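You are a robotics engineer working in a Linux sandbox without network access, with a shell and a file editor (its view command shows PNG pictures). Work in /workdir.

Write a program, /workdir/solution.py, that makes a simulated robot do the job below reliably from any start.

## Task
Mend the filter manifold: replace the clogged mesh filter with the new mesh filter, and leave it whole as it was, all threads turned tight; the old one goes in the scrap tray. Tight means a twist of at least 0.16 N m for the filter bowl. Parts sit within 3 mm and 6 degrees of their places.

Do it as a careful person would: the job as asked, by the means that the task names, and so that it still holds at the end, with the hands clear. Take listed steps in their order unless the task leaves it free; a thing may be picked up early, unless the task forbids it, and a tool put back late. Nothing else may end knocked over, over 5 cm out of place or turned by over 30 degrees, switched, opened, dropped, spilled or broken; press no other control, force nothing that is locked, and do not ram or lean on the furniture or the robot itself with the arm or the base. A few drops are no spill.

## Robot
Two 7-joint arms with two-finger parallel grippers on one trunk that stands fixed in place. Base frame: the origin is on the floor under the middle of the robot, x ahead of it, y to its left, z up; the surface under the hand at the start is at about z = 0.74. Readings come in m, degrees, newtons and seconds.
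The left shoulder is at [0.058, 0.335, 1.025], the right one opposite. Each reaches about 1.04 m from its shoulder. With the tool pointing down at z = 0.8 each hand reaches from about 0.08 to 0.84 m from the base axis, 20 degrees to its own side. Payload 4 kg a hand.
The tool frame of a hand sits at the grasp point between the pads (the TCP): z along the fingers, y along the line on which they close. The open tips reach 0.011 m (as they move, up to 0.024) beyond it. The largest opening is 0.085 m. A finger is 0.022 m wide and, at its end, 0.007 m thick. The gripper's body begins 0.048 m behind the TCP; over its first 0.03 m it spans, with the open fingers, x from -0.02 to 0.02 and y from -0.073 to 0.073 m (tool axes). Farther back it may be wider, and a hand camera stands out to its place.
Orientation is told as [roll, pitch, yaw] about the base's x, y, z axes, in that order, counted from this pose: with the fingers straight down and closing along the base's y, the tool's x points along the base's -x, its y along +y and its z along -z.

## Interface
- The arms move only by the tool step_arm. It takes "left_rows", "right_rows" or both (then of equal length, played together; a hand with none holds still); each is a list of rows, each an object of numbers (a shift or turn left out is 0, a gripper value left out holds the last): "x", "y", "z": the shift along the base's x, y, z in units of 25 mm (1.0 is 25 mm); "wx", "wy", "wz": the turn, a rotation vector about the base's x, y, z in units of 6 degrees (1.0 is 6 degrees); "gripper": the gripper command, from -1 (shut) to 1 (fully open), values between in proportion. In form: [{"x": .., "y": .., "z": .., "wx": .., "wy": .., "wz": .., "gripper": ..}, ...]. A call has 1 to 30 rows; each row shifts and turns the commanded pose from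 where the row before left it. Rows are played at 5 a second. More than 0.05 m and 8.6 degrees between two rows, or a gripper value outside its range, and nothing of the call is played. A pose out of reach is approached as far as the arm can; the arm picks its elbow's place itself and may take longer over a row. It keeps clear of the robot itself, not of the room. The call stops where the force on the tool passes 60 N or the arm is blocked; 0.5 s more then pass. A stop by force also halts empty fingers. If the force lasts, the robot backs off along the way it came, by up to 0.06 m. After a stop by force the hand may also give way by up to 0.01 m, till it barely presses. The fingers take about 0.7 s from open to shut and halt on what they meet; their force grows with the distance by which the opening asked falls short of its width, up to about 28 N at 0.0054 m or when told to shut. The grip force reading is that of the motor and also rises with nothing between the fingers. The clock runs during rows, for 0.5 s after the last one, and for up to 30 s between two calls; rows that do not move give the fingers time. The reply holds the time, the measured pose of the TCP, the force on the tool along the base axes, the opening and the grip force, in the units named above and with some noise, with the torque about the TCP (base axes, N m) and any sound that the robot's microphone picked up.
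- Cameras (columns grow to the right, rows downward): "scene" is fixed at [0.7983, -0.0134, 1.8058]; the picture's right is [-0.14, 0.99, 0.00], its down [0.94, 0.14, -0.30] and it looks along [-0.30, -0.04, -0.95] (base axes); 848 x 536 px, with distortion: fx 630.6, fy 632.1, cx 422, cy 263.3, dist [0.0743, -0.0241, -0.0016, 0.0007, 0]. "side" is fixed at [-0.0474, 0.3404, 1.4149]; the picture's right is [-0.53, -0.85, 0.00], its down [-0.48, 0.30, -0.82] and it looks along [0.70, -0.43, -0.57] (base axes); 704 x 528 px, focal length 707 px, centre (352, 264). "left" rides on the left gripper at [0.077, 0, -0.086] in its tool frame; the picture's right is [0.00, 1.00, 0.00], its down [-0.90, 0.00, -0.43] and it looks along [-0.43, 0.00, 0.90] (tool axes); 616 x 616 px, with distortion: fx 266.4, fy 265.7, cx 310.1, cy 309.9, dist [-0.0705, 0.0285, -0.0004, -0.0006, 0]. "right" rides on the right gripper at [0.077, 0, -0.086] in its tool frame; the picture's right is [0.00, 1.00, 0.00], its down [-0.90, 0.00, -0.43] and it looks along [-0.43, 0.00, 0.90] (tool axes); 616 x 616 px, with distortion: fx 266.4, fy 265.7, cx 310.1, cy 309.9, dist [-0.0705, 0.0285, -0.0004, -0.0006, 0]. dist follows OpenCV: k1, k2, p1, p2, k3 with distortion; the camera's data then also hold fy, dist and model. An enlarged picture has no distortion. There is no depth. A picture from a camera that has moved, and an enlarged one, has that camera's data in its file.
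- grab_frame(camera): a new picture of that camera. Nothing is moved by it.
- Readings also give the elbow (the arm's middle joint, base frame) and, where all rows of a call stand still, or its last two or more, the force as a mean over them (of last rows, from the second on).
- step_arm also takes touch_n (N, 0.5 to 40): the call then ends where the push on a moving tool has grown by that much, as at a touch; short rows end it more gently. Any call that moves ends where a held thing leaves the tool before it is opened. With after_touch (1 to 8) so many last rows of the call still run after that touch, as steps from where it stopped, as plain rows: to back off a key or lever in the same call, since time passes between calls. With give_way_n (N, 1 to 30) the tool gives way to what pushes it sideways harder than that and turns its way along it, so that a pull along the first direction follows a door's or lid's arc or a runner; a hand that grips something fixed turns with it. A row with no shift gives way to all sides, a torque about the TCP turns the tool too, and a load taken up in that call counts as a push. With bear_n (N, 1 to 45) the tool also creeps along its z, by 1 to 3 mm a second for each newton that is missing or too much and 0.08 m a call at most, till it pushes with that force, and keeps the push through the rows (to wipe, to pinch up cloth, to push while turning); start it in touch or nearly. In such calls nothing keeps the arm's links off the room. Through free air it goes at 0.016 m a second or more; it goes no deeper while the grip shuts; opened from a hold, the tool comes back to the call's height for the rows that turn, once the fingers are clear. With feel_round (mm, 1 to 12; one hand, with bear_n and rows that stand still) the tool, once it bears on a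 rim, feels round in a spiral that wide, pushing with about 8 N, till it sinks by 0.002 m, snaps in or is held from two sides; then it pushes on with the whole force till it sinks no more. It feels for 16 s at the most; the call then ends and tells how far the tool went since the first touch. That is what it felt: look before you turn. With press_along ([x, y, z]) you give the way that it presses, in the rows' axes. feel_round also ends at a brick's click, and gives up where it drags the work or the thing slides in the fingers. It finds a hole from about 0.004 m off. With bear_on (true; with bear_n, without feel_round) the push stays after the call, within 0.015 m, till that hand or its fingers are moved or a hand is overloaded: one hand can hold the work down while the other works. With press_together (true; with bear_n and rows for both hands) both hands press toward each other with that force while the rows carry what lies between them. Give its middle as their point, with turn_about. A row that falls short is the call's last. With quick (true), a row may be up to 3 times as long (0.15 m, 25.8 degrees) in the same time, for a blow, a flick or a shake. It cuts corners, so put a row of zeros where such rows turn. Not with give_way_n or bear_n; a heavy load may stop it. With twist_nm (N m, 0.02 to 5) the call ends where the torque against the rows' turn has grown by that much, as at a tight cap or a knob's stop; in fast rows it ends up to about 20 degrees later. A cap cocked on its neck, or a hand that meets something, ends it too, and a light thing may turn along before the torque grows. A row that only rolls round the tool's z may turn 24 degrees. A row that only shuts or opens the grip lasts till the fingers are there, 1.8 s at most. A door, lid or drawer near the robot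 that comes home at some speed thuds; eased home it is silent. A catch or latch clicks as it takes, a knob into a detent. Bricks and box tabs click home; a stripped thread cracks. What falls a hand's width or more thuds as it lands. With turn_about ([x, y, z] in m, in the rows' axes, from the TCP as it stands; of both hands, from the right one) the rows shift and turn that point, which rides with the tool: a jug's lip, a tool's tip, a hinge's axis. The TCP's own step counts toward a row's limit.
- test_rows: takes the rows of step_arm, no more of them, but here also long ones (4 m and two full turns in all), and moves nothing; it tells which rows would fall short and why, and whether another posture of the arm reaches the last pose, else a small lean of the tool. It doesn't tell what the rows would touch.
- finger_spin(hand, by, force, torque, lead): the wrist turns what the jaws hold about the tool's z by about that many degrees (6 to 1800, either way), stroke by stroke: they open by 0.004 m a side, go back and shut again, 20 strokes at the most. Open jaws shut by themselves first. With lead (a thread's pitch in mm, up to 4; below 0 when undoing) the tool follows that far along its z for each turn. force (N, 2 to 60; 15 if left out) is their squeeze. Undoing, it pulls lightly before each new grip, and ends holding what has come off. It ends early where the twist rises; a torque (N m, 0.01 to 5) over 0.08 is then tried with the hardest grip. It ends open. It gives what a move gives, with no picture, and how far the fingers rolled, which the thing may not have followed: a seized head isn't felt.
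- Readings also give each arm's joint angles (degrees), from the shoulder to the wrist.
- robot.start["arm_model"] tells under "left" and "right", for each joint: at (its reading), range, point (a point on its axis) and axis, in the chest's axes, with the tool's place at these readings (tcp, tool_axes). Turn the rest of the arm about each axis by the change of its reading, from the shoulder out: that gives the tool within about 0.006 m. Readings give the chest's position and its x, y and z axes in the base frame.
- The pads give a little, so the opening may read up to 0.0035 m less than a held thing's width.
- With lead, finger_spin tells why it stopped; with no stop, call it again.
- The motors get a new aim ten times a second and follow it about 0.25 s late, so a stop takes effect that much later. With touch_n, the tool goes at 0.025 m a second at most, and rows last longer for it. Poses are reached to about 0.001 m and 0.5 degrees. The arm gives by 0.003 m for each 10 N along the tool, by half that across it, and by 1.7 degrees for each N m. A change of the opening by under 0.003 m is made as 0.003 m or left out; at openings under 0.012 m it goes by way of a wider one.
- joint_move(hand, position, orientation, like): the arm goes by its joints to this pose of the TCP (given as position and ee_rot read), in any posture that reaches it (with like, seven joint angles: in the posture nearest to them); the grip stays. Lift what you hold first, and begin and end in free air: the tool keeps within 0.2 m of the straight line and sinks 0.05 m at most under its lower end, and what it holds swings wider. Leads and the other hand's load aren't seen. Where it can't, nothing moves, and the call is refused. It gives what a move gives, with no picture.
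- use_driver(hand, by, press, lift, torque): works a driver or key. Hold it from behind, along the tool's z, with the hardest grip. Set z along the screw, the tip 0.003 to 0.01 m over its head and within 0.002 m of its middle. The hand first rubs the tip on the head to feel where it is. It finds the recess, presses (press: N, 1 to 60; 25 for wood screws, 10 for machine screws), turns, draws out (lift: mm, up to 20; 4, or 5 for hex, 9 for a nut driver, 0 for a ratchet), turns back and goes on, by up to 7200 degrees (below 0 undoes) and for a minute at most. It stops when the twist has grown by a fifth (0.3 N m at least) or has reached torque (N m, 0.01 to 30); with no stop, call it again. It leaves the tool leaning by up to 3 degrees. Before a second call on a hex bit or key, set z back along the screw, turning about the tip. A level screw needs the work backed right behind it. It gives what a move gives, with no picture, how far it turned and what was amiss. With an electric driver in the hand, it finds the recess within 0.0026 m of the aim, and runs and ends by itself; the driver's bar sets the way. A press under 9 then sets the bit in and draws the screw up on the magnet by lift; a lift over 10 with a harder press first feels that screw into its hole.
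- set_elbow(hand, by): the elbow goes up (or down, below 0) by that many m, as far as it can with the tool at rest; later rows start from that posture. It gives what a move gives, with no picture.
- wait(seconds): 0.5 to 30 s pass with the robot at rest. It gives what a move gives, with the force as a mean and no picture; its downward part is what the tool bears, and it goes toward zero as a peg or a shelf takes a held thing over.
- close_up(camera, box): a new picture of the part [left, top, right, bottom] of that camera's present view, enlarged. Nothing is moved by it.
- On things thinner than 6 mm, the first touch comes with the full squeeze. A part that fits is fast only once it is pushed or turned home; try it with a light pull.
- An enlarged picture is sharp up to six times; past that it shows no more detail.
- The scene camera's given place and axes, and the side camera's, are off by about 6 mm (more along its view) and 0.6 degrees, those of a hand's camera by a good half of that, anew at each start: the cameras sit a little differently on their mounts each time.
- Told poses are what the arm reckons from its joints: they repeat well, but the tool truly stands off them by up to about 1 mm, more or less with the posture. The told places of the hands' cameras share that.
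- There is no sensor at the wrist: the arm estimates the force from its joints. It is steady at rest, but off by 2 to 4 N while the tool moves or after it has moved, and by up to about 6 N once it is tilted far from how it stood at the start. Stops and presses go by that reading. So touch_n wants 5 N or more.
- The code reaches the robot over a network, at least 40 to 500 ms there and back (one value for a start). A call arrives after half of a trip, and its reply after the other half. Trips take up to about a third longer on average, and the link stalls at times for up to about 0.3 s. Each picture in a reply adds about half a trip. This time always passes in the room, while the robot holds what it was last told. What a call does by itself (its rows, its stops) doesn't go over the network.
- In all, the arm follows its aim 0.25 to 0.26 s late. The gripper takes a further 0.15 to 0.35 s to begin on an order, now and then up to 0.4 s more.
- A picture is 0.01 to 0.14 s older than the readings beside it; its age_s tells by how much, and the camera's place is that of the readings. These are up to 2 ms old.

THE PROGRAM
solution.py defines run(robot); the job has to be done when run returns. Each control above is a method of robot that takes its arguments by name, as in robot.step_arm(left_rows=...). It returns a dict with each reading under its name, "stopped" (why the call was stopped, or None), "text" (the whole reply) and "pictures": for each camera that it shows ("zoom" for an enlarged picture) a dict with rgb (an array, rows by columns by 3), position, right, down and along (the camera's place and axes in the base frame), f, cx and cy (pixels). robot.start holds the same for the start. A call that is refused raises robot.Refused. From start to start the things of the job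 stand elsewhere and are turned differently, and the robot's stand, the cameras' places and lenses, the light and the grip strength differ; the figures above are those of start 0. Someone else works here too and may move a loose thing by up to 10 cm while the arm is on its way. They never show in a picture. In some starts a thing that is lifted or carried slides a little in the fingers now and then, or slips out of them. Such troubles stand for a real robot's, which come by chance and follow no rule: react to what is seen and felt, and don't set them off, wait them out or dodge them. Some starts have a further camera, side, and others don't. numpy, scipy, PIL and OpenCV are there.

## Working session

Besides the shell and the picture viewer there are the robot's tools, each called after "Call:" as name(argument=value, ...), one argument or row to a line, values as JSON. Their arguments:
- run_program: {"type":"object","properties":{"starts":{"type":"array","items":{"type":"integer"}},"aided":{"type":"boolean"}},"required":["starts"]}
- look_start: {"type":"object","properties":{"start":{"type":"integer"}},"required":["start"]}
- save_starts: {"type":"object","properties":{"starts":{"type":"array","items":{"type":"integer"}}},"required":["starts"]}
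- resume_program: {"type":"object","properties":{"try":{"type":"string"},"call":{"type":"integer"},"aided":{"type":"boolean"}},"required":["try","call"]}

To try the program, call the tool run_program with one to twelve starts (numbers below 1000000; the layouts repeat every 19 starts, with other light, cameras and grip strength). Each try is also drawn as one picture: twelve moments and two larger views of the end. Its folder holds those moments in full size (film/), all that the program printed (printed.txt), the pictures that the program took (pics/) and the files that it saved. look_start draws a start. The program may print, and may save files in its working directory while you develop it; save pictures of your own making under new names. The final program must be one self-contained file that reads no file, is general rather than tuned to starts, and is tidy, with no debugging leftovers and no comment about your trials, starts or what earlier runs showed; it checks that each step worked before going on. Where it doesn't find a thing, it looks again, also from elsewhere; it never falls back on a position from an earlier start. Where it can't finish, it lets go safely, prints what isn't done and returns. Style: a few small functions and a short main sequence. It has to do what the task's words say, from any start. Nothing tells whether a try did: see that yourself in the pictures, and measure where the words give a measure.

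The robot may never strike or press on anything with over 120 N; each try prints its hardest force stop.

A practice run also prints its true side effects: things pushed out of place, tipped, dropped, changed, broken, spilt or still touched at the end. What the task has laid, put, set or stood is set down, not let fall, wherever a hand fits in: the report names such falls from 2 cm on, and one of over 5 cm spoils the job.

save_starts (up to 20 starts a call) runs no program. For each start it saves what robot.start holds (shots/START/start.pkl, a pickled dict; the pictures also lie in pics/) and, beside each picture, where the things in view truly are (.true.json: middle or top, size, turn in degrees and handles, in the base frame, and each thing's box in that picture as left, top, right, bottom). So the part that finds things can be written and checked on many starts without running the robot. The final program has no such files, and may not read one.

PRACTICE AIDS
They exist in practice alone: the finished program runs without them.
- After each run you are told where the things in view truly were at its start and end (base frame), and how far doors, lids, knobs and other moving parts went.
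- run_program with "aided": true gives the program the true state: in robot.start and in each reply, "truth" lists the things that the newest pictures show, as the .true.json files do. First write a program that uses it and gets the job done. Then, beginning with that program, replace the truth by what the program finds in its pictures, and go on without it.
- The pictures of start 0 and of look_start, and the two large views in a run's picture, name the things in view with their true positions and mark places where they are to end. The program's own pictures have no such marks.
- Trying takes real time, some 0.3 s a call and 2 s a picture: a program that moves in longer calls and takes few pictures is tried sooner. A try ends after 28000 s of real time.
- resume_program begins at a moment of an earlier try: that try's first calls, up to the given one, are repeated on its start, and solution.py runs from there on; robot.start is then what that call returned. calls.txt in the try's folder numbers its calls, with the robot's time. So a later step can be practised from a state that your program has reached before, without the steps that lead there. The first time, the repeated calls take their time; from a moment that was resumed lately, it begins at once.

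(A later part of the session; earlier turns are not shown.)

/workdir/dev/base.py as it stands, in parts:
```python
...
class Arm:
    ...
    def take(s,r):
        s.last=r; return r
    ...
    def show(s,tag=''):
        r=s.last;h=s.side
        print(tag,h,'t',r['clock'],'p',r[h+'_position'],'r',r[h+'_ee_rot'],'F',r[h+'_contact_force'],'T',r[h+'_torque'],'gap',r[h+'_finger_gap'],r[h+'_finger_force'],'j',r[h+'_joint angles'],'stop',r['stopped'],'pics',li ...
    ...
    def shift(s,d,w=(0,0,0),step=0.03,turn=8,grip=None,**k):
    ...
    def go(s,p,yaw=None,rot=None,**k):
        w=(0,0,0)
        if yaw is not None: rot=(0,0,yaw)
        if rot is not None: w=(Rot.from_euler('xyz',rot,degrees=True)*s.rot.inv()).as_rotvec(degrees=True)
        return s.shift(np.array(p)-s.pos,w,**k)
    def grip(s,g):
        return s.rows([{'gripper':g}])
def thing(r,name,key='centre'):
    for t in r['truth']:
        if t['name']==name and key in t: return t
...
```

```bash
cd /workdir; ls runs; d=$(ls -d runs/* | tail -1); cut -c1-1500 $d/printed.txt; ls $d/pics
```

```text
002_start1
003_start8
004_start8
spin right t 249.6 p [0.5744, 0.0159, 0.8875] r [-0.5, 0.1, 30.5] F [0.6, 0.2, -0.3] T [0.01, -0.03, 0.03] gap 0.0677 0.1 j [18.4, 55.7, -40.1, 57.3, 33.6, 77.2, 158.1] stop None pics []
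clock: 249.6
left_position: [0.4196, 0.33, 1.0999]
left_ee_rot: [0.1, 0.0, -0.1]
left_contact_force: [0.4, 1.0, -0.6]
left_mean force: [0.42, 0.95, -0.72]
left_torque: [-0.08, 0.12, -0.02]
left_finger_gap: 0.0852
left_finger_force: 0.0
left_joint angles: [-30.7, 8.8, -36.1, 88.8, 5.3, 84.1, 174.5]
left_elbow: [0.1091, 0.367, 1.441]
right_position: [0.5744, 0.0159, 0.8875]
right_ee_rot: [-0.5, 0.1, 30.5]
right_contact_force: [0.6, 0.2, -0.3]
right_mean force: [0.7, 0.27, -1.05]
right_torque: [0.01, -0.03, 0.03]
right_finger_gap: 0.0677
right_finger_force: 0.1
right_joint angles: [18.4, 55.7, -40.1, 57.3, 33.6, 77.2, 158.1]
right_elbow: [0.3899, -0.227, 1.2651]
chest position: [-0.0, 0.0001, 1.0247]
chest axes: [[1.0, 0.0, 0.0], [0.0, 1.0, 0.0], [0.0, 0.0, 1.0]]
fingers rolled: -120.0
strokes: 2
 right t 251.6 p [0.5744, 0.0159, 0.8876] r [-0.5, 0.1, 30.5] F [0.8, 0.3, -0.1] T [-0.01, -0.01, 0.03] gap 0.0449 31.2 j [18.4, 55.7, -40.1, 57.3, 33.6, 77.1, 158.1] stop None pics []
up right t 252.6 p [0.574, 0.0155, 0.8899] r [-0.5, 0.1, 30.5] F [2.3, 0.5, -2.6] T [0.03, 0.28, 0.08] gap 0.0449 30.8 j [18.4, 55.6, -40.1, 57.1, 33.5, 77.5, 158.2] stop None pics []
up right t 253.6 p [0.5743, 0.0157, 0.8925] r [-0.5, 0.1, 30.5] F [1.4, -1.0, -3.4] T [0.17, 0.2, 0.13] gap 0.0449 30.9 j [18.4, 55.5, -40.2, 56.9, 33.4, 77.8, 158.3] stop None pics []
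up right t 254.5 p [0.5747, 0.0157, 0.8965] r [-0.5, 0.1, 30.5] F [1.0, -0.9, -2.8] T [0.19, 0.11, 0.07] gap 0.0449 31.0 j [18.5, 55.2, -40.3, 56.5, 33.3, 78.2, 158.5] stop None pics []
up right t 255.5 p [0.5745, 0.0157, 0.9] r [-0.5, 0.1, 30.5] F [0.2, -0.4, -4.0] T [0.12, -0.08, 0.05] gap 0.0449 30.5 j [18.5, 55.0, -40.3, 56.2, 33.2, 78.7, 158.6] stop None pics []
up right t 261.1 p [0.574, 0.0162, 1.0198] r [-0.5, 0.1, 30.5] F [0.2, 0.6, -3.5] T [-0.03, -0.04, 0.04] gap 0.0449 31.5 j [22.3, 51.3, -40.8, 39.3, 31.3, 96.6, 163.7] stop None pics []
clock: 262.9
left_position: [0.4196, 0.33, 1.0999]
left_ee_rot: [0.1, 0.0, -0.1]
left_contact_force: [0.4, 0.9, -0.7]
left_mean force: [0.44, 0.95, -0.67]
left_torque: [-0.1, 0.11, -0.02]
left_finger_gap: 0.0852
left_finger_force: 0.0
left_joint angles: [-30.7, 8.8, -36.1, 88.8, 5.3, 84.1, 174.5]
left_elbow: [0.1091, 0.367, 1.441]
right_position: [0.5741, 0.0161, 1.0197]
right_ee_rot: [-0.5, 0.1, 30.5]
right_contact_force: [0.1, 0.5, -3.4]
right_mean force: [0.18, 0.5, -3.41]
right_torque: [-0.02, -0.05, 0.04]
right_finger_gap: 0.0449
right_finger_force: 31.0
right_joint angles: [22.3, 51.3, -40.8, 39.3, 31.3, 96.6, 163.7]
right_elbow: [0.3641, -0.213, 1.2908]
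chest position: [-0.0, 0.0001, 1.0247]
chest axes: [[1.0, 0.0, 0.0], [0.0, 1.0, 0.0], [0.0, 0.0, 1.0]]
[{'name': 'new mesh filter', 'centre': [0.634, -0.174, 0.778], 'size': [0.026, 0.026, 0.076], 'yaw': 2.0, 'tilt': 0, 'foot_top_z': [0.74, 0.816]}, {'name': 'filter spring', 'centre': [0.575, 0.015, 0.874], 'size': [0.022, 0.022, 0.02], 'yaw': -90.0, 'tilt': 0, 'foot_top_z': [0.864, 0.884]}, {'name': 'filter bowl', 'centre': [0.574, 0.015, 0.981], 'size': [0.049, 0.049, 0.106], 'yaw': -121.0, 'tilt': 0, 'foot_top_z': [0.928, 1.034]}, {'name': 'clogged mesh filter', 'centre': [0.575, 0.015, 0.826], 'size': [0.026, 0.026, 0.076], 'yaw': -90.0, 'tilt': 0, 'foot_top_z': [0.788, 0.864]}, {'name': 'scrap tray', 'top': [0.595, 0.245, 0.743], 'size': [0.114, 0.134], 'yaw': -90.0}, {'name': 'leaflet', 'centre': [0.822, 0.133, 0.873], 'size': [0.42, 0.193, 0.265], 'yaw': -90.0, 'tilt': 0, 'foot_top_z': [0.74, 1.005]}, {'name': 'scrap tray', 'centre': [0.595, 0.245, 0.755], 'size': [0.13, 0.15, 0.03], 'yaw': -90.0, 'tilt': 0, 'foot_top_z': [0.74, 0.77]}]
[{'name': 'new mesh filter', 'centre': [0.634, -0.174, 0.778], 'size': [0.026, 0.026, 0.076], 'yaw': 2.0, 'tilt': 0, 'foot_top_z': [0.74, 0.816]}, {'name': 'filter spring', 'centre': [0.575, 0.015, 0.874], 'size': [0.022, 0.022, 0.02], 'yaw': -90.0, 'tilt': 0, 'foot_top_z': [0.864, 0.884]}, {'name': 'filter bowl', 'centre': [0.574, 0.015, 0.981], 'size': [0.049, 0.049, 0.106], 'yaw': -121.0, 'tilt': 0, 'foot_top_z': [0.928, 1.034]}, {'name': 'clogged mesh filter', 'centre': [0.575, 0.015, 0.826], 'size': [0.026, 0.026, 0.076], 'yaw': -90.0, 'tilt': 0, 'foot_top_z': [0.788, 0.864]}, {'name': 'scrap tray', 'top': [0.595, 0.245, 0.743], 'size': [0.114, 0.134], 'yaw': -90.0}, {'name': 'leaflet', 'centre': [0.822, 0.133, 0.873], 'size':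 [0.42, 0.193, 0.265], 'yaw': -90.0, 'tilt': 0, 'foot_top_z': [0.74, 1.005]}, {'name': 'scrap tray', 'centre': [0.595, 0.245, 0.755], 'size': [0.13, 0.15, 0.03], 'yaw': -90.0, 'tilt': 0, 'foot_top_z': [0.74, 0.77]}]
022_right.json
022_right.png
034_side.json
034_side.png
035_zoom.json
035_zoom.png
036_zoom.json
036_zoom.png
037_right.json
037_right.png
038_zoom.json
038_zoom.png
```

```bash
cd /workdir; cat > dev/m.py <<'E'
import sys,cv2,numpy as np
# montage: m.py out cols width files...
out,cols,w=sys.argv[1],int(sys.argv[2]),int(sys.argv[3])
ims=[]
for f in sys.argv[4:]:
    im=cv2.imread(f); s=w/max(im.shape[:2]); im=cv2.resize(im,None,fx=s,fy=s,interpolation=cv2.INTER_AREA if s<1 else cv2.INTER_CUBIC)
    c=np.zeros((w,w,3),np.uint8); c[:im.shape[0],:im.shape[1]]=im[:w,:w]
    p=f.split('/'); cv2.putText(c,(p[1]+' ' if len(p)>2 else '')+p[-1][:-4],(4,16),0,0.5,(0,255,255),1); ims.append((c,im.shape[0]))
rows=[]
for i in range(0,len(ims),cols):
    r=ims[i:i+cols]; h=max(x[1] for x in r); r=[x[0][:h] for x in r]
    r+= [r[0]*0]*(cols-len(r)); rows.append(np.hstack(r))
cv2.imwrite(out,np.vstack(rows))
E
python3 dev/m.py v/t.png 3 620 runs/004_start8/pics/03[4-8]*.png runs/003_start8/pics/003_right.png
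```

```text
(no output)
```

View /workdir/v/t.png

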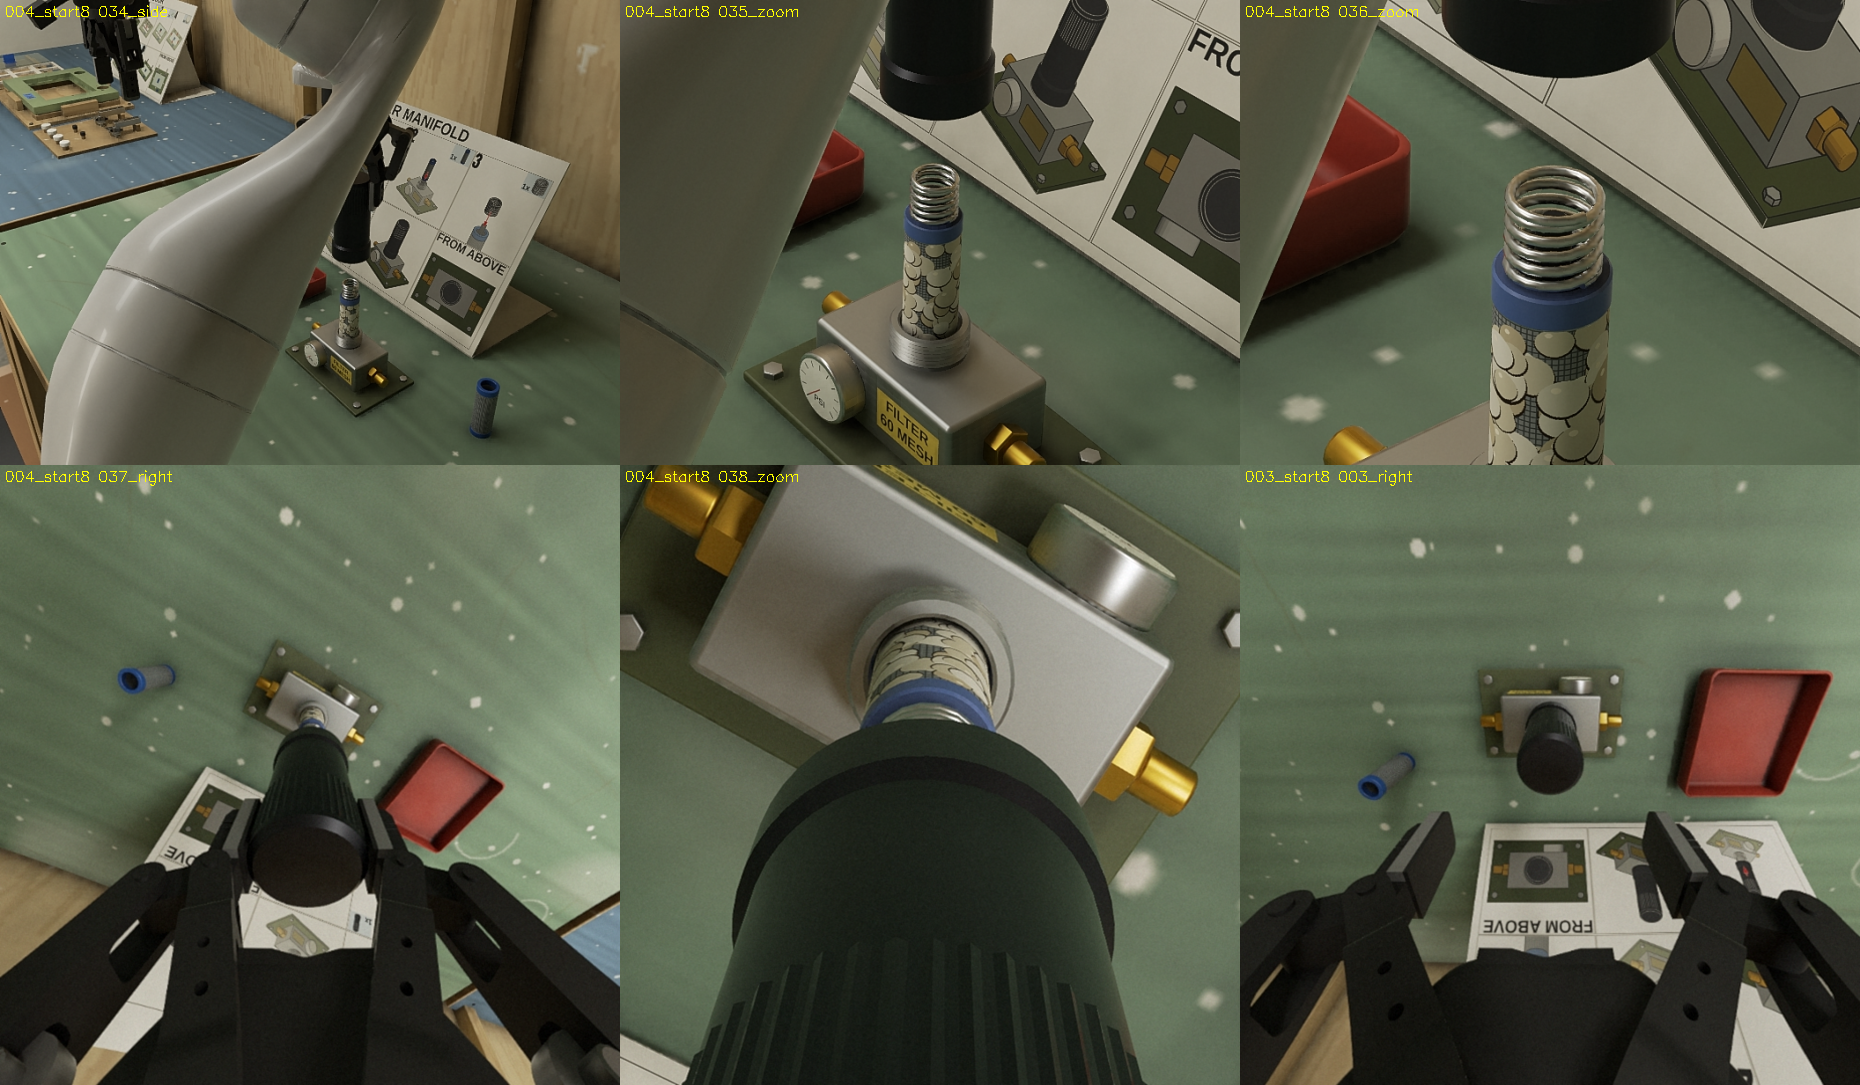

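```bash
cd /workdir; cat > dev/e2.py <<'E'
def brief(R,tag):
    r=R.last
    print(tag,'t',r['clock'],'p',r['right_position'],'r',r['right_ee_rot'],'F',r['right_contact_force'],'T',r['right_torque'],'gap',r['right_finger_gap'],'j7',r['right_joint angles'][6],'|',r['stopped'],{k:v for k,v in r.items() if not k.startswith(('left','right','chest','text','pictures','truth','clock','stopped'))})
def bowl(robot):
    t=thing(robot.grab_frame(camera='right'),'filter bowl'); print('   bowl',t['centre'],t['yaw'],t['tilt'])
def run(robot):
    R=Arm(robot,'right'); L=Arm(robot,'left')
    b=np.array(thing(robot.start,'filter bowl')['centre'])
    L.go([0.36,0.48,1.12],50,step=.045); L.show()
    R.go([b[0],b[1],0.95],0,step=.045); R.show()
    print(robot.test_rows(right_rows=[{'z':0.2}]*12)['text'])
    R.shift([0,0,0],[0,0,-270],turn=23.9); brief(R,'roll')
    R.shift(np.r_[b[:2],0.864]-R.pos,step=0.02); brief(R,'down')
    R.grip(-1); brief(R,'grip')
    for i in range(5):
        R.shift([0,0,0],[0,0,3]); brief(R,'ccw3')
    bowl(robot)
    R.shift([0,0,0],[0,0,240],turn=23.9); brief(R,'ccw240')
    bowl(robot)
    R.shift([0,0,0],[0,0,-210],turn=23.9,twist_nm=0.2); brief(R,'cw210')
    bowl(robot)
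    R.shift([0,0,0],[0,0,-60],turn=2,twist_nm=0.2); brief(R,'cw slow')
    bowl(robot)
    for i in range(8):
        R.shift([0,0,0],[0,0,-3]); brief(R,'cw3')
        if i%2: bowl(robot)
E
cat dev/base.py dev/e2.py > solution.py
```

```text
(no output)
```

Call:
run_program(
  starts=[3,8,12],
  aided=true,
)

```text
start 3: the program ran to its end; ended at 40 s after 30 calls; force stops 0; side effects: mf bowl is still touched; picture: runs/005_start3/film.png
truly, at the start (base frame, m): new mesh filter middle [0.703, 0.096, 0.778], turned 17.0 degrees; filter bowl middle [0.675, -0.035, 0.841], turned -90.0 degrees; scrap tray top [0.695, 0.195, 0.743], turned -90.0 degrees
truly, at the end (base frame, m): new mesh filter middle [0.703, 0.096, 0.778], turned 17.0 degrees; filter bowl middle [0.675, -0.035, 0.841], turned -90.0 degrees; scrap tray top [0.695, 0.195, 0.743], turned -90.0 degrees; scrap tray middle [0.695, 0.195, 0.755], turned -90.0 degrees; leaflet middle [0.923, 0.077, 0.873], turned -99.0 degrees
0.5, 0.7, -1.7] T [0.04, -0.37, -0.07] gap 0.0448 j7 -105.0 | None {}
ccw3 t 16.4 p [0.6751, -0.0345, 0.8648] r [-0.2, -0.1, 95.5] F [-1.0, -1.3, -2.6] T [0.25, -0.35, -0.02] gap 0.0448 j7 -102.1 | None {}
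ccw3 t 17.2 p [0.6751, -0.0345, 0.8648] r [-0.2, -0.1, 98.2] F [-0.9, 1.0, -0.3] T [-0.17, -0.24, 0.05] gap 0.0448 j7 -99.5 | None {}
ccw3 t 18.0 p [0.675, -0.0346, 0.8648] r [-0.2, -0.1, 101.5] F [-1.0, 1.1, -0.8] T [-0.24, -0.32, 0.06] gap 0.0448 j7 -96.5 | None {}
ccw3 t 18.8 p [0.675, -0.0346, 0.8648] r [-0.2, -0.1, 104.4] F [-1.6, -1.1, -2.7] T [0.15, -0.37, 0.0] gap 0.0448 j7 -93.7 | None {}
   bowl [0.675, -0.035, 0.841] -76.0 0
ccw240 t 23.5 p [0.6757, -0.0358, 0.8659] r [0.0, -0.3, -14.8] F [0.0, -1.7, 2.8] T [0.04, -0.26, 0.32] gap 0.0448 j7 124.9 | None {}
   bowl [0.675, -0.035, 0.843] 165.0 0
cw210 t 27.6 p [0.6748, -0.0349, 0.8649] r [-0.1, -0.2, 135.3] F [-0.5, -0.8, 0.9] T [0.03, -0.23, 0.21] gap 0.0448 j7 -56.7 | None {}
   bowl [0.675, -0.035, 0.841] -45.0 0
cw slow t 32.5 p [0.675, -0.0347, 0.8648] r [-0.1, -0.2, 105.2] F [-2.0, -0.5, -1.6] T [0.07, -0.47, 0.04] gap 0.0448 j7 -86.0 | stopped in row 16 (right hand): the torque grew by the amount asked; the commanded pose is now the measured one {}
   bowl [0.675, -0.035, 0.841] -75.0 0
cw3 t 33.5 p [0.6751, -0.0347, 0.8647] r [-0.1, -0.2, 102.9] F [-1.5, -0.3, -1.0] T [-0.02, -0.38, 0.51] gap 0.0448 j7 -88.3 | None {}
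cw3 t 34.3 p [0.6751, -0.0347, 0.8647] r [-0.1, -0.2, 99.9] F [-1.1, -0.9, -1.3] T [-0.03, -0.39, 0.37] gap 0.0448 j7 -91.1 | None {}
   bowl [0.675, -0.035, 0.841] -80.0 0
cw3 t 35.3 p [0.6751, -0.0347, 0.8647] r [-0.1, -0.2, 96.8] F [0.1, -1.0, -2.1] T [0.25, -0.05, 0.36] gap 0.0448 j7 -94.2 | None {}
cw3 t 36.1 p [0.6752, -0.0347, 0.8647] r [-0.1, -0.2, 94.1] F [-0.4, 0.6, -2.9] T [-0.09, -0.26, 0.5] gap 0.0448 j7 -96.8 | None {}
   bowl [0.675, -0.035, 0.841] -86.0 0
cw3 t 37.1 p [0.6752, -0.0347, 0.8647] r [-0.1, -0.2, 90.8] F [-1.8, -1.0, -1.2] T [-0.1, -0.51, 0.47] gap 0.0448 j7 -100.0 | None {}
cw3 t 37.9 p [0.6752, -0.0344, 0.8647] r [-0.1, -0.2, 88.2] F [-1.4, -1.1, -0.1] T [0.14, -0.4, 0.48] gap 0.0448 j7 -102.6 | None {}
   bowl [0.675, -0.035, 0.841] -90.0 0
cw3 t 39.0 p [0.6752, -0.0353, 0.8647] r [-0.1, -0.1, 84.8] F [-2.0, -3.0, -3.0] T [0.04, -0.34, 0.59] gap 0.0448 j7 -105.8 | None {}
cw3 t 39.9 p [0.6751, -0.0342, 0.8647] r [-0.1, -0.1, 81.8] F [-2.0, -0.8, -1.5] T [0.24, -0.43, 0.55] gap 0.0445 j7 -108.9 | None {}
   bowl [0.675, -0.035, 0.841] -90.0 0

start 8: the program ran to its end; ended at 45 s after 30 calls; force stops 0; side effects: mf bowl is still touched; picture: runs/005_start8/film.png
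truly, at the start (base frame, m): new mesh filter middle [0.634, -0.174, 0.778], turned 2.0 degrees; filter bowl middle [0.575, 0.015, 0.841], turned -90.0 degrees; scrap tray top [0.595, 0.245, 0.743], turned -90.0 degrees; scrap tray middle [0.595, 0.245, 0.755], turned -90.0 degrees
truly, at the end (base frame, m): new mesh filter middle [0.634, -0.174, 0.778], turned 2.0 degrees; filter bowl middle [0.575, 0.015, 0.841], turned -74.0 degrees; scrap tray top [0.595, 0.245, 0.743], turned -90.0 degrees; scrap tray middle [0.595, 0.245, 0.755], turned -90.0 degrees; leaflet middle [0.822, 0.133, 0.873], turned -90.0 degrees
0.0449 j7 -93.9 | None {}
ccw3 t 16.1 p [0.5746, 0.0152, 0.8649] r [-0.1, 0.0, 95.7] F [0.5, 0.5, 0.7] T [0.0, 0.11, -0.21] gap 0.0449 j7 -90.8 | None {}
ccw3 t 17.1 p [0.5746, 0.0152, 0.8649] r [-0.1, 0.0, 98.5] F [2.0, 0.6, 0.5] T [-0.1, 0.28, -0.22] gap 0.0449 j7 -88.2 | None {}
ccw3 t 18.1 p [0.5746, 0.0152, 0.865] r [-0.1, 0.0, 101.5] F [0.0, -0.3, 0.7] T [0.07, 0.07, -0.17] gap 0.0449 j7 -85.4 | None {}
ccw3 t 19.0 p [0.5746, 0.0152, 0.865] r [-0.1, 0.0, 104.6] F [-0.2, 0.3, -1.2] T [0.01, -0.04, -0.09] gap 0.0449 j7 -82.6 | None {}
   bowl [0.575, 0.015, 0.841] -76.0 0
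ccw240 t 23.6 p [0.5743, 0.0154, 0.8669] r [0.2, 0.1, -14.5] F [-2.9, -1.2, 2.4] T [0.1, -0.08, -0.05] gap 0.0449 j7 103.8 | None {}
   bowl [0.575, 0.015, 0.843] 165.0 0
cw210 t 29.7 p [0.5744, 0.0152, 0.865] r [-0.2, 0.0, 153.8] F [1.5, 0.2, -0.5] T [0.01, -0.01, -0.08] gap 0.0449 j7 -34.4 | stopped in row 9 (right hand): the torque grew by the amount asked; the commanded pose is now the measured one {}
   bowl [0.575, 0.015, 0.842] -26.0 0
cw slow t 34.8 p [0.5744, 0.0152, 0.8648] r [-0.1, 0.0, 129.5] F [0.0, 0.7, -0.9] T [-0.07, 0.02, 0.03] gap 0.0449 j7 -57.1 | stopped in row 14 (right hand): the torque grew by the amount asked; the commanded pose is now the measured one {}
   bowl [0.575, 0.015, 0.841] -51.0 0
cw3 t 36.2 p [0.5744, 0.0152, 0.8648] r [-0.1, 0.0, 126.4] F [0.6, 0.1, -1.1] T [-0.08, 0.09, 0.06] gap 0.0449 j7 -60.1 | None {}
cw3 t 37.1 p [0.5744, 0.0152, 0.8648] r [-0.1, 0.0, 123.6] F [1.9, 0.7, 0.9] T [-0.23, 0.2, 0.02] gap 0.0449 j7 -62.7 | None {}
   bowl [0.575, 0.015, 0.841] -57.0 0
cw3 t 38.5 p [0.5743, 0.0152, 0.8648] r [-0.1, 0.0, 120.6] F [1.7, -0.6, -0.9] T [-0.04, 0.03, 0.09] gap 0.0449 j7 -65.7 | None {}
cw3 t 39.5 p [0.5743, 0.0152, 0.8648] r [-0.1, 0.0, 117.6] F [0.9, -0.4, -0.5] T [-0.07, -0.03, 0.06] gap 0.0449 j7 -68.5 | None {}
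   bowl [0.575, 0.015, 0.841] -63.0 0
cw3 t 40.9 p [0.5743, 0.0152, 0.8647] r [-0.1, 0.0, 114.7] F [1.2, 0.5, -0.3] T [-0.18, 0.04, 0.13] gap 0.0449 j7 -71.3 | None {}
cw3 t 41.9 p [0.5743, 0.0152, 0.8647] r [-0.1, 0.0, 111.7] F [1.6, 0.5, 0.4] T [-0.12, 0.07, 0.07] gap 0.0449 j7 -74.1 | None {}
   bowl [0.575, 0.015, 0.841] -69.0 0
cw3 t 43.3 p [0.5743, 0.0152, 0.8647] r [-0.1, 0.0, 109.0] F [2.1, -0.7, 0.3] T [0.03, 0.17, 0.16] gap 0.0449 j7 -76.8 | None {}
cw3 t 44.2 p [0.5743, 0.0152, 0.8647] r [-0.1, 0.0, 105.9] F [1.9, 0.6, -0.5] T [-0.14, 0.14, 0.27] gap 0.0449 j7 -79.8 | None {}
   bowl [0.575, 0.015, 0.841] -74.0 0

start 12: the program ran to its end; ended at 48 s after 30 calls; force stops 0; side effects: mf bowl is still touched; picture: runs/005_start12/film.png
truly, at the start (base frame, m): new mesh filter middle [0.693, -0.14, 0.778], turned 12.0 degrees; filter bowl middle [0.575, 0.065, 0.841], turned -90.0 degrees; scrap tray top [0.595, 0.295, 0.743], turned -90.0 degrees; scrap tray middle [0.595, 0.295, 0.755], turned -90.0 degrees
truly, at the end (base frame, m): new mesh filter middle [0.693, -0.14, 0.778], turned 12.0 degrees; filter bowl middle [0.575, 0.065, 0.842], turned 62.0 degrees; scrap tray top [0.595, 0.295, 0.743], turned -90.0 degrees; scrap tray middle [0.595, 0.295, 0.755], turned -90.0 degrees; leaflet middle [0.895, -0.033, 0.873], turned -94.0 degrees
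-106.4 | None {}
ccw3 t 15.7 p [0.5748, 0.0657, 0.8648] r [-0.1, 0.1, 92.3] F [3.4, 0.6, -0.7] T [0.13, 0.51, -0.38] gap 0.0449 j7 -104.3 | None {}
ccw3 t 16.7 p [0.5748, 0.0657, 0.8648] r [-0.1, 0.1, 95.6] F [2.3, 0.2, -1.5] T [0.03, 0.38, -0.32] gap 0.0449 j7 -101.2 | None {}
ccw3 t 17.7 p [0.5748, 0.0657, 0.8648] r [-0.1, 0.1, 98.5] F [1.9, -0.7, -0.5] T [0.11, 0.22, -0.18] gap 0.0449 j7 -98.5 | None {}
ccw3 t 18.8 p [0.5747, 0.0657, 0.8648] r [-0.1, 0.1, 101.8] F [1.3, 0.5, -1.2] T [0.14, 0.19, -0.05] gap 0.0449 j7 -95.4 | None {}
ccw3 t 19.8 p [0.5747, 0.0657, 0.8649] r [-0.1, 0.1, 104.8] F [1.1, 0.1, -0.7] T [0.24, 0.18, -0.24] gap 0.0449 j7 -92.6 | None {}
   bowl [0.575, 0.065, 0.841] -75.0 0
ccw240 t 24.9 p [0.5751, 0.0652, 0.8663] r [0.1, 0.1, -14.8] F [0.5, -1.2, 2.4] T [0.23, 0.06, -0.22] gap 0.0449 j7 107.9 | None {}
   bowl [0.575, 0.065, 0.843] 165.0 0
cw210 t 26.8 p [0.5751, 0.0651, 0.8662] r [0.1, 0.3, -34.4] F [2.8, -1.2, 0.5] T [0.2, 0.3, -0.04] gap 0.0449 j7 93.0 | stopped in row 2 (right hand): the torque grew by the amount asked; the commanded pose is now the measured one {}
   bowl [0.575, 0.065, 0.843] 145.0 0
cw slow t 36.5 p [0.5748, 0.0649, 0.8659] r [0.1, 0.3, -94.0] F [1.6, -0.8, -0.4] T [0.25, 0.24, -0.11] gap 0.0449 j7 37.9 | None {}
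   bowl [0.575, 0.065, 0.842] 86.0 0
cw3 t 38.1 p [0.5748, 0.0649, 0.8659] r [0.1, 0.3, -97.2] F [1.6, -0.2, 0.4] T [0.17, 0.28, -0.02] gap 0.0449 j7 35.0 | None {}
cw3 t 39.1 p [0.5747, 0.0649, 0.8658] r [0.1, 0.3, -100.2] F [1.5, 0.6, -0.7] T [0.07, 0.26, -0.02] gap 0.0449 j7 32.2 | None {}
   bowl [0.575, 0.065, 0.842] 80.0 0
cw3 t 40.7 p [0.5747, 0.0649, 0.8658] r [0.1, 0.3, -103.1] F [1.6, 0.7, 0.7] T [-0.04, 0.15, -0.04] gap 0.0449 j7 29.6 | None {}
cw3 t 41.8 p [0.5747, 0.0649, 0.8658] r [0.1, 0.3, -106.1] F [2.3, -0.5, -1.7] T [0.1, 0.19, 0.1] gap 0.0449 j7 26.8 | None {}
   bowl [0.575, 0.065, 0.842] 74.0 0
cw3 t 43.3 p [0.5747, 0.0649, 0.8658] r [0.1, 0.3, -109.0] F [0.5, 0.5, -1.5] T [-0.03, 0.06, 0.06] gap 0.0449 j7 24.1 | None {}
cw3 t 44.4 p [0.5747, 0.0649, 0.8658] r [0.1, 0.3, -112.0] F [-0.5, 0.3, -0.4] T [0.05, 0.12, 0.16] gap 0.0449 j7 21.4 | None {}
   bowl [0.575, 0.065, 0.842] 68.0 0
cw3 t 45.9 p [0.5747, 0.0649, 0.8658] r [0.1, 0.3, -115.0] F [-1.5, 0.3, -0.9] T [0.02, 0.08, 0.11] gap 0.0449 j7 18.7 | None {}
cw3 t 47.0 p [0.5747, 0.065, 0.8658] r [0.1, 0.3, -118.0] F [-2.8, -0.3, -0.2] T [0.21, -0.05, 0.08] gap 0.0449 j7 15.9 | None {}
   bowl [0.575, 0.065, 0.842] 62.0 0
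```

```bash
cd /workdir; ls -l --time-style=full-iso runs; cut -c1-260 runs/*_start3/printed.txt
```

```text
total 24
drwxr-xr-x 4 agent agent 4096 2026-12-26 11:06:08.632073948 +0000 002_start1
drwxr-xr-x 4 agent agent 4096 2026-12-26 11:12:45.948073948 +0000 003_start8
drwxr-xr-x 4 agent agent 4096 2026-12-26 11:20:10.016073948 +0000 004_start8
drwxr-xr-x 4 agent agent 4096 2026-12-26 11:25:02.956073948 +0000 005_start12
drwxr-xr-x 4 agent agent 4096 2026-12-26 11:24:47.368073948 +0000 005_start3
drwxr-xr-x 4 agent agent 4096 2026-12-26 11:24:55.504073948 +0000 005_start8
 left t 3.1 p [0.3609, 0.4789, 1.1202] r [-0.2, -0.2, 50.1] F [1.0, -1.2, 0.7] T [0.4, 0.03, -0.19] gap 0.0851 0.1 j [-28.9, 2.9, -2.4, 89.9, 0.0, 87.0, 156.5] stop None pics []
 right t 5.6 p [0.675, -0.0348, 0.95] r [0.0, 0.0, 0.0] F [-3.2, -0.5, -0.3] T [-0.04, -0.61, 0.12] gap 0.0851 0.0 j [23.9, 62.0, -9.4, 21.8, 8.4, 96.5, 152.5] stop None pics []
right hand would fall short: row 10 (row 10: joint 4 at its end (1 is at the shoulder); short by 0.005 m and 0.0 degrees; no clear posture reaches the last pose from here; it does with the tool turned by [11.0, -11.0, 0.0] degrees about the base axes)
roll t 11.0 p [0.6748, -0.0351, 0.9495] r [-0.2, 0.0, 89.9] F [-2.0, 0.6, -1.9] T [-0.07, -0.2, 0.32] gap 0.0851 j7 -110.9 | None {}
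down t 12.6 p [0.6744, -0.0341, 0.8646] r [-0.2, -0.1, 90.1] F [-1.3, -0.2, -0.2] T [0.1, -0.3, 0.2] gap 0.0851 j7 -107.3 | None {}
grip t 14.7 p [0.6751, -0.0345, 0.8647] r [-0.2, 0.0, 90.1] F [1.8, 1.6, -1.7] T [-0.11, -0.24, 0.22] gap 0.0448 j7 -107.3 | None {}
ccw3 t 15.5 p [0.6751, -0.0345, 0.8647] r [-0.2, -0.1, 92.5] F [0.5, 0.7, -1.7] T [0.04, -0.37, -0.07] gap 0.0448 j7 -105.0 | None {}
ccw3 t 16.4 p [0.6751, -0.0345, 0.8648] r [-0.2, -0.1, 95.5] F [-1.0, -1.3, -2.6] T [0.25, -0.35, -0.02] gap 0.0448 j7 -102.1 | None {}
ccw3 t 17.2 p [0.6751, -0.0345, 0.8648] r [-0.2, -0.1, 98.2] F [-0.9, 1.0, -0.3] T [-0.17, -0.24, 0.05] gap 0.0448 j7 -99.5 | None {}
ccw3 t 18.0 p [0.675, -0.0346, 0.8648] r [-0.2, -0.1, 101.5] F [-1.0, 1.1, -0.8] T [-0.24, -0.32, 0.06] gap 0.0448 j7 -96.5 | None {}
ccw3 t 18.8 p [0.675, -0.0346, 0.8648] r [-0.2, -0.1, 104.4] F [-1.6, -1.1, -2.7] T [0.15, -0.37, 0.0] gap 0.0448 j7 -93.7 | None {}
   bowl [0.675, -0.035, 0.841] -76.0 0
ccw240 t 23.5 p [0.6757, -0.0358, 0.8659] r [0.0, -0.3, -14.8] F [0.0, -1.7, 2.8] T [0.04, -0.26, 0.32] gap 0.0448 j7 124.9 | None {}
   bowl [0.675, -0.035, 0.843] 165.0 0
cw210 t 27.6 p [0.6748, -0.0349, 0.8649] r [-0.1, -0.2, 135.3] F [-0.5, -0.8, 0.9] T [0.03, -0.23, 0.21] gap 0.0448 j7 -56.7 | None {}
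   bowl [0.675, -0.035, 0.841] -45.0 0
cw slow t 32.5 p [0.675, -0.0347, 0.8648] r [-0.1, -0.2, 105.2] F [-2.0, -0.5, -1.6] T [0.07, -0.47, 0.04] gap 0.0448 j7 -86.0 | stopped in row 16 (right hand): the torque grew by the amount asked; the commanded pose is now the measured one {}
   bowl [0.675, -0.035, 0.841] -75.0 0
cw3 t 33.5 p [0.6751, -0.0347, 0.8647] r [-0.1, -0.2, 102.9] F [-1.5, -0.3, -1.0] T [-0.02, -0.38, 0.51] gap 0.0448 j7 -88.3 | None {}
cw3 t 34.3 p [0.6751, -0.0347, 0.8647] r [-0.1, -0.2, 99.9] F [-1.1, -0.9, -1.3] T [-0.03, -0.39, 0.37] gap 0.0448 j7 -91.1 | None {}
   bowl [0.675, -0.035, 0.841] -80.0 0
cw3 t 35.3 p [0.6751, -0.0347, 0.8647] r [-0.1, -0.2, 96.8] F [0.1, -1.0, -2.1] T [0.25, -0.05, 0.36] gap 0.0448 j7 -94.2 | None {}
cw3 t 36.1 p [0.6752, -0.0347, 0.8647] r [-0.1, -0.2, 94.1] F [-0.4, 0.6, -2.9] T [-0.09, -0.26, 0.5] gap 0.0448 j7 -96.8 | None {}
   bowl [0.675, -0.035, 0.841] -86.0 0
cw3 t 37.1 p [0.6752, -0.0347, 0.8647] r [-0.1, -0.2, 90.8] F [-1.8, -1.0, -1.2] T [-0.1, -0.51, 0.47] gap 0.0448 j7 -100.0 | None {}
cw3 t 37.9 p [0.6752, -0.0344, 0.8647] r [-0.1, -0.2, 88.2] F [-1.4, -1.1, -0.1] T [0.14, -0.4, 0.48] gap 0.0448 j7 -102.6 | None {}
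   bowl [0.675, -0.035, 0.841] -90.0 0
cw3 t 39.0 p [0.6752, -0.0353, 0.8647] r [-0.1, -0.1, 84.8] F [-2.0, -3.0, -3.0] T [0.04, -0.34, 0.59] gap 0.0448 j7 -105.8 | None {}
cw3 t 39.9 p [0.6751, -0.0342, 0.8647] r [-0.1, -0.1, 81.8] F [-2.0, -0.8, -1.5] T [0.24, -0.43, 0.55] gap 0.0445 j7 -108.9 | None {}
   bowl [0.675, -0.035, 0.841] -90.0 0
```

```bash
cd /workdir; cat >> dev/base.py <<'E'
_log=open('log.txt','w')
def log(*a): print(*a,file=_log,flush=True)
def brief(R,tag):
    r=R.last
    log(tag,'t',r['clock'],'p',r['right_position'],'r',r['right_ee_rot'],'F',r['right_contact_force'],'T',r['right_torque'][2],'gap',r['right_finger_gap'],r['right_finger_force'],'j7',r['right_joint angles'][6],'|',(r['stopped'] or '')[:200],{k:v for k,v in r.items() if not k.startswith(('left','right','chest','text','pictures','truth','clock','stopped'))} or '')
def truth(robot,*names,cam='right'):
    r=robot.grab_frame(camera=cam)
    out=[thing(r,n) for n in names]
    for n,t in zip(names,out): log('     ',n,t and (t['centre'],t['yaw'],t['tilt']))
    return out[0]
E
cat > dev/e2.py <<'E'
def run(robot):
    R=Arm(robot,'right'); L=Arm(robot,'left')
    b=np.array(thing(robot.start,'filter bowl')['centre'])
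    L.go([0.36,0.48,1.12],50,step=.045)
    R.go([b[0],b[1],0.95],0,step=.045)
    R.shift(np.r_[b[:2],0.864]-R.pos,step=0.02); brief(R,'down')
    R.grip(-1); brief(R,'grip')
    R.shift([0,0,0],[0,0,12]); brief(R,'ccw12')
    for i in range(10):
        R.shift([0,0,0],[0,0,-4]); brief(R,'cw4')
        if i%3==0: truth(robot,'filter bowl')
    R.shift([0,0,0],[0,0,-60],turn=8); brief(R,'cw60')
    truth(robot,'filter bowl')
    R.shift([0,0,0],[0,0,-120],turn=23.9); brief(R,'cw120')
    truth(robot,'filter bowl')
    R.grip(0.6); brief(R,'open')
    truth(robot,'filter bowl')
    R.take(robot.finger_spin(hand='right',by=90,force=30,torque=0.3,lead=2)); brief(R,'spin')
    truth(robot,'filter bowl')
    R.take(robot.finger_spin(hand='right',by=90,force=60,torque=1.0,lead=2)); brief(R,'spin')
    truth(robot,'filter bowl')
    R.shift([0,0,0.06])
E
cat dev/base.py dev/e2.py > solution.py
```

```text
(no output)
```

Call:
run_program(
  starts=[2,7,9,14],
  aided=true,
)

```text
start 2: the program ran to its end; ended at 55 s after 30 calls; force stops 0; side effects: none; picture: runs/006_start2/film.png
truly, at the start (base frame, m): new mesh filter middle [0.387, -0.109, 0.778], turned -125.0 degrees; filter bowl middle [0.525, -0.035, 0.841], turned -90.0 degrees; scrap tray top [0.545, 0.195, 0.743], turned -90.0 degrees; scrap tray middle [0.545, 0.195, 0.755], turned -90.0 degrees
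truly, at the end (base frame, m): new mesh filter middle [0.387, -0.109, 0.778], turned -125.0 degrees; filter bowl middle [0.525, -0.035, 0.841], turned -90.0 degrees; scrap tray top [0.545, 0.195, 0.743], turned -90.0 degrees; scrap tray middle [0.545, 0.195, 0.755], turned -90.0 degrees; leaflet middle [0.834, -0.025, 0.873], turned -71.0 degrees

start 7: the program ran to its end; ended at 53 s after 30 calls; force stops 0; side effects: none; picture: runs/006_start7/film.png
truly, at the start (base frame, m): new mesh filter middle [0.648, -0.253, 0.778], turned 30.0 degrees; filter bowl middle [0.575, -0.135, 0.841], turned -90.0 degrees; scrap tray top [0.595, 0.095, 0.743], turned -90.0 degrees; scrap tray middle [0.595, 0.095, 0.755], turned -90.0 degrees
truly, at the end (base frame, m): new mesh filter middle [0.648, -0.253, 0.778], turned 30.0 degrees; filter bowl middle [0.575, -0.135, 0.841], turned -90.0 degrees; scrap tray top [0.595, 0.095, 0.743], turned -90.0 degrees; scrap tray middle [0.595, 0.095, 0.755], turned -90.0 degrees; leaflet middle [0.909, -0.253, 0.873], turned -80.0 degrees

start 9: the program ran to its end; ended at 52 s after 30 calls; force stops 0; side effects: none; picture: runs/006_start9/film.png
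truly, at the start (base frame, m): new mesh filter middle [0.487, -0.078, 0.778], turned 74.0 degrees; filter bowl middle [0.525, 0.015, 0.841], turned -90.0 degrees; scrap tray top [0.545, 0.245, 0.743], turned -90.0 degrees; scrap tray middle [0.545, 0.245, 0.755], turned -90.0 degrees
truly, at the end (base frame, m): new mesh filter middle [0.487, -0.078, 0.778], turned 74.0 degrees; filter bowl middle [0.525, 0.015, 0.841], turned -90.0 degrees; scrap tray top [0.545, 0.245, 0.743], turned -90.0 degrees; leaflet middle [0.747, -0.08, 0.873], turned -91.0 degrees; scrap tray middle [0.545, 0.245, 0.755], turned -90.0 degrees

start 14: the program ran to its end; ended at 53 s after 30 calls; force stops 0; side effects: none; picture: runs/006_start14/film.png
truly, at the start (base frame, m): new mesh filter middle [0.534, -0.131, 0.778], turned -97.0 degrees; filter bowl middle [0.525, -0.035, 0.841], turned -90.0 degrees; scrap tray top [0.545, 0.195, 0.743], turned -90.0 degrees; scrap tray middle [0.545, 0.195, 0.755], turned -90.0 degrees
truly, at the end (base frame, m): new mesh filter middle [0.534, -0.131, 0.778], turned -97.0 degrees; filter bowl middle [0.525, -0.035, 0.841], turned -90.0 degrees; scrap tray top [0.545, 0.195, 0.743], turned -90.0 degrees; scrap tray middle [0.545, 0.195, 0.755], turned -90.0 degrees; leaflet middle [0.852, 0.082, 0.873], turned -85.0 degrees
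```

```bash
cd /workdir; ls runs/006_start2; cut -c1-330 runs/006_start2/log.txt;  for s in 7 9 14; do cut -c1-330 runs/006_start$s/log.txt | sed 's/ p \[[^]]*\]//; s/ F \[[^]]*\]//' | tail -n 14; done
```

```text
calls.txt
film
film.png
log.txt
pics
printed.txt
solution.py
down t 7.7 p [0.5249, -0.0348, 0.8641] r [0.0, 0.0, 0.0] F [1.1, 0.0, -0.8] T -0.01 gap 0.0851 0.0 j7 131.9 |  
grip t 10.9 p [0.525, -0.035, 0.8644] r [0.0, 0.0, 0.0] F [0.7, -0.4, 1.3] T -0.05 gap 0.0449 41.6 j7 131.9 |  
ccw12 t 12.0 p [0.525, -0.035, 0.8645] r [0.0, 0.0, 11.5] F [-0.1, -0.5, 3.4] T -0.18 gap 0.0449 41.9 j7 141.6 |  
cw4 t 12.9 p [0.525, -0.035, 0.8645] r [0.0, 0.0, 8.6] F [0.8, -0.4, 3.8] T 0.33 gap 0.0449 42.1 j7 139.1 |  
      filter bowl ([0.525, -0.035, 0.841], -81.0, 0)
cw4 t 14.3 p [0.525, -0.035, 0.8645] r [0.0, 0.0, 4.7] F [0.1, 0.1, 3.4] T 0.39 gap 0.0449 41.6 j7 135.8 |  
cw4 t 15.3 p [0.525, -0.035, 0.8644] r [0.0, 0.0, 0.7] F [-0.1, -0.1, 4.8] T 0.32 gap 0.0449 42.7 j7 132.2 |  
cw4 t 16.2 p [0.5252, -0.035, 0.8643] r [0.0, 0.0, -3.0] F [0.6, -1.0, 4.2] T 0.6 gap 0.0449 42.3 j7 129.0 |  
      filter bowl ([0.525, -0.035, 0.841], -90.0, 0)
cw4 t 17.5 p [0.5257, -0.0351, 0.8644] r [0.1, -0.1, -7.6] F [2.1, -0.9, 1.0] T 0.38 gap 0.0444 41.0 j7 125.2 |  
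cw4 t 18.4 p [0.5242, -0.0348, 0.8643] r [-0.2, -0.2, -11.8] F [0.7, -1.5, 2.2] T 0.19 gap 0.044 39.4 j7 121.9 |  
cw4 t 19.4 p [0.5247, -0.0349, 0.8643] r [0.0, -0.1, -15.1] F [1.0, -1.8, 2.5] T 0.5 gap 0.0436 37.1 j7 119.3 |  
      filter bowl ([0.525, -0.035, 0.841], -90.0, 0)
cw4 t 20.6 p [0.525, -0.0352, 0.8641] r [0.0, 0.0, -18.2] F [1.3, -0.9, 2.4] T 0.98 gap 0.044 38.6 j7 116.7 |  
cw4 t 21.6 p [0.5245, -0.035, 0.8641] r [-0.1, 0.2, -22.7] F [-1.4, -1.6, 1.3] T 0.77 gap 0.0444 41.1 j7 112.9 |  
cw4 t 22.5 p [0.525, -0.035, 0.8639] r [0.0, 0.1, -26.7] F [0.7, -1.2, -0.2] T 0.73 gap 0.0449 41.6 j7 109.5 |  
      filter bowl ([0.525, -0.035, 0.841], -90.0, 0)
cw60 t 25.4 p [0.5251, -0.0345, 0.8642] r [-0.1, 0.0, -86.9] F [-0.1, -1.5, -1.3] T 0.66 gap 0.0449 42.4 j7 57.8 |  
      filter bowl ([0.525, -0.035, 0.841], -90.0, 0)
cw120 t 28.7 p [0.5253, -0.0351, 0.8652] r [0.1, 0.3, 152.9] F [0.0, -4.7, 1.3] T 0.51 gap 0.0449 42.3 j7 -17.5 |  
      filter bowl ([0.525, -0.035, 0.841], -90.0, 0)
open t 30.6 p [0.5247, -0.0346, 0.8641] r [0.1, 0.3, 151.9] F [1.6, -1.5, 0.2] T 0.09 gap 0.0684 0.1 j7 -18.5 |  
      filter bowl ([0.525, -0.035, 0.841], -90.0, 0)
spin t 43.5 p [0.5243, -0.0347, 0.8646] r [0.2, 0.0, 147.5] F [-0.2, -1.9, 1.4] T 0.19 gap 0.0671 0.2 j7 -23.1 | the twist at the wrist rose to the torque asked for {'fingers rolled': 1.0, 'strokes': 2}
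      filter bowl ([0.525, -0.035, 0.841], -88.0, 0)
spin t 53.3 p [0.5254, -0.0342, 0.8664] r [0.0, 0.2, 57.6] F [1.0, -1.0, 0.3] T -0.03 gap 0.0675 0.1 j7 -121.0 |  {'fingers rolled': 90.0, 'strokes': 2}
      filter bowl ([0.525, -0.035, 0.841], -90.0, 0)
cw4 t 19.9 r [-0.1, -0.1, -18.7] T 0.77 gap 0.0439 35.7 j7 108.8 |  
cw4 t 20.9 r [-0.2, -0.1, -22.7] T 0.64 gap 0.0445 38.5 j7 105.1 |  
cw4 t 21.8 r [-0.1, 0.0, -27.0] T 0.44 gap 0.0449 39.3 j7 101.6 |  
      filter bowl ([0.575, -0.135, 0.841], -90.0, 0)
cw60 t 24.5 r [0.1, 0.2, -87.2] T 0.5 gap 0.0449 39.6 j7 49.2 |  
      filter bowl ([0.575, -0.135, 0.841], -90.0, 0)
cw120 t 27.4 r [0.0, 0.1, 152.6] T 0.35 gap 0.0449 39.8 j7 -21.4 |  
      filter bowl ([0.575, -0.135, 0.841], -90.0, 0)
open t 29.2 r [0.0, 0.1, 152.1] T -0.08 gap 0.0683 0.1 j7 -21.9 |  
      filter bowl ([0.575, -0.135, 0.841], -90.0, 0)
spin t 42.1 r [0.2, 0.0, 148.1] T 0.02 gap 0.0673 0.1 j7 -25.8 | the twist at the wrist rose to the torque asked for {'fingers rolled': 0.0, 'strokes': 2}
      filter bowl ([0.575, -0.135, 0.841], -88.0, 0)
spin t 51.2 r [-0.1, 0.2, 58.3] T -0.23 gap 0.0677 0.1 j7 -114.1 |  {'fingers rolled': 90.0, 'strokes': 2}
      filter bowl ([0.575, -0.135, 0.841], -90.0, 0)
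cw4 t 18.4 r [0.0, -0.1, -18.5] T 0.65 gap 0.0439 29.3 j7 126.9 |  
cw4 t 19.4 r [0.0, 0.0, -23.2] T 0.45 gap 0.0449 30.6 j7 122.9 |  
cw4 t 21.1 r [-0.1, -0.1, -27.2] T 0.34 gap 0.0449 31.9 j7 119.2 |  
      filter bowl ([0.525, 0.015, 0.841], -90.0, 0)
cw60 t 23.7 r [-0.3, 0.0, -87.0] T 0.34 gap 0.0449 31.6 j7 68.4 |  
      filter bowl ([0.525, 0.015, 0.841], -90.0, 0)
cw120 t 26.5 r [-0.1, -0.1, 152.4] T 0.41 gap 0.0449 31.7 j7 -31.7 |  
      filter bowl ([0.525, 0.015, 0.841], -90.0, 0)
open t 29.1 r [-0.1, 0.0, 151.9] T -0.1 gap 0.0683 0.0 j7 -32.2 |  
      filter bowl ([0.525, 0.015, 0.841], -90.0, 0)
spin t 42.0 r [-0.4, 0.1, 148.0] T -0.1 gap 0.0672 0.0 j7 -36.0 | the twist at the wrist rose to the torque asked for {'fingers rolled': 1.0, 'strokes': 2}
      filter bowl ([0.525, 0.015, 0.841], -87.0, 0)
spin t 50.5 r [0.1, -0.2, 58.3] T -0.14 gap 0.0676 0.1 j7 -128.8 |  {'fingers rolled': 90.0, 'strokes': 2}
      filter bowl ([0.525, 0.015, 0.841], -90.0, 0)
cw4 t 19.1 r [0.3, 0.0, -18.8] T 0.64 gap 0.044 20.6 j7 110.5 |  
cw4 t 19.9 r [0.2, -0.2, -23.2] T 0.56 gap 0.0448 21.6 j7 106.5 |  
cw4 t 20.8 r [0.4, -0.1, -27.4] T 0.36 gap 0.0448 22.9 j7 103.0 |  
      filter bowl ([0.525, -0.035, 0.841], -90.0, 0)
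cw60 t 23.3 r [0.1, -0.1, -87.5] T 0.53 gap 0.0448 22.2 j7 51.7 |  
      filter bowl ([0.525, -0.035, 0.841], -90.0, 0)
cw120 t 26.4 r [-0.1, -0.1, 152.3] T 0.36 gap 0.0448 22.1 j7 -21.2 |  
      filter bowl ([0.525, -0.035, 0.841], -90.0, 0)
open t 28.8 r [-0.1, -0.1, 151.8] T 0.05 gap 0.0684 0.2 j7 -21.4 |  
      filter bowl ([0.525, -0.035, 0.841], -90.0, 0)
spin t 42.3 r [0.1, 0.1, 141.7] T 0.05 gap 0.0672 0.1 j7 -31.7 | the twist at the wrist rose to the torque asked for {'fingers rolled': 1.0, 'strokes': 2}
      filter bowl ([0.525, -0.035, 0.841], -90.0, 0)
spin t 51.5 r [0.0, 0.2, 51.6] T 0.24 gap 0.0672 0.1 j7 -128.0 |  {'fingers rolled': 90.0, 'strokes': 2}
      filter bowl ([0.525, -0.035, 0.841], -90.0, 0)
```

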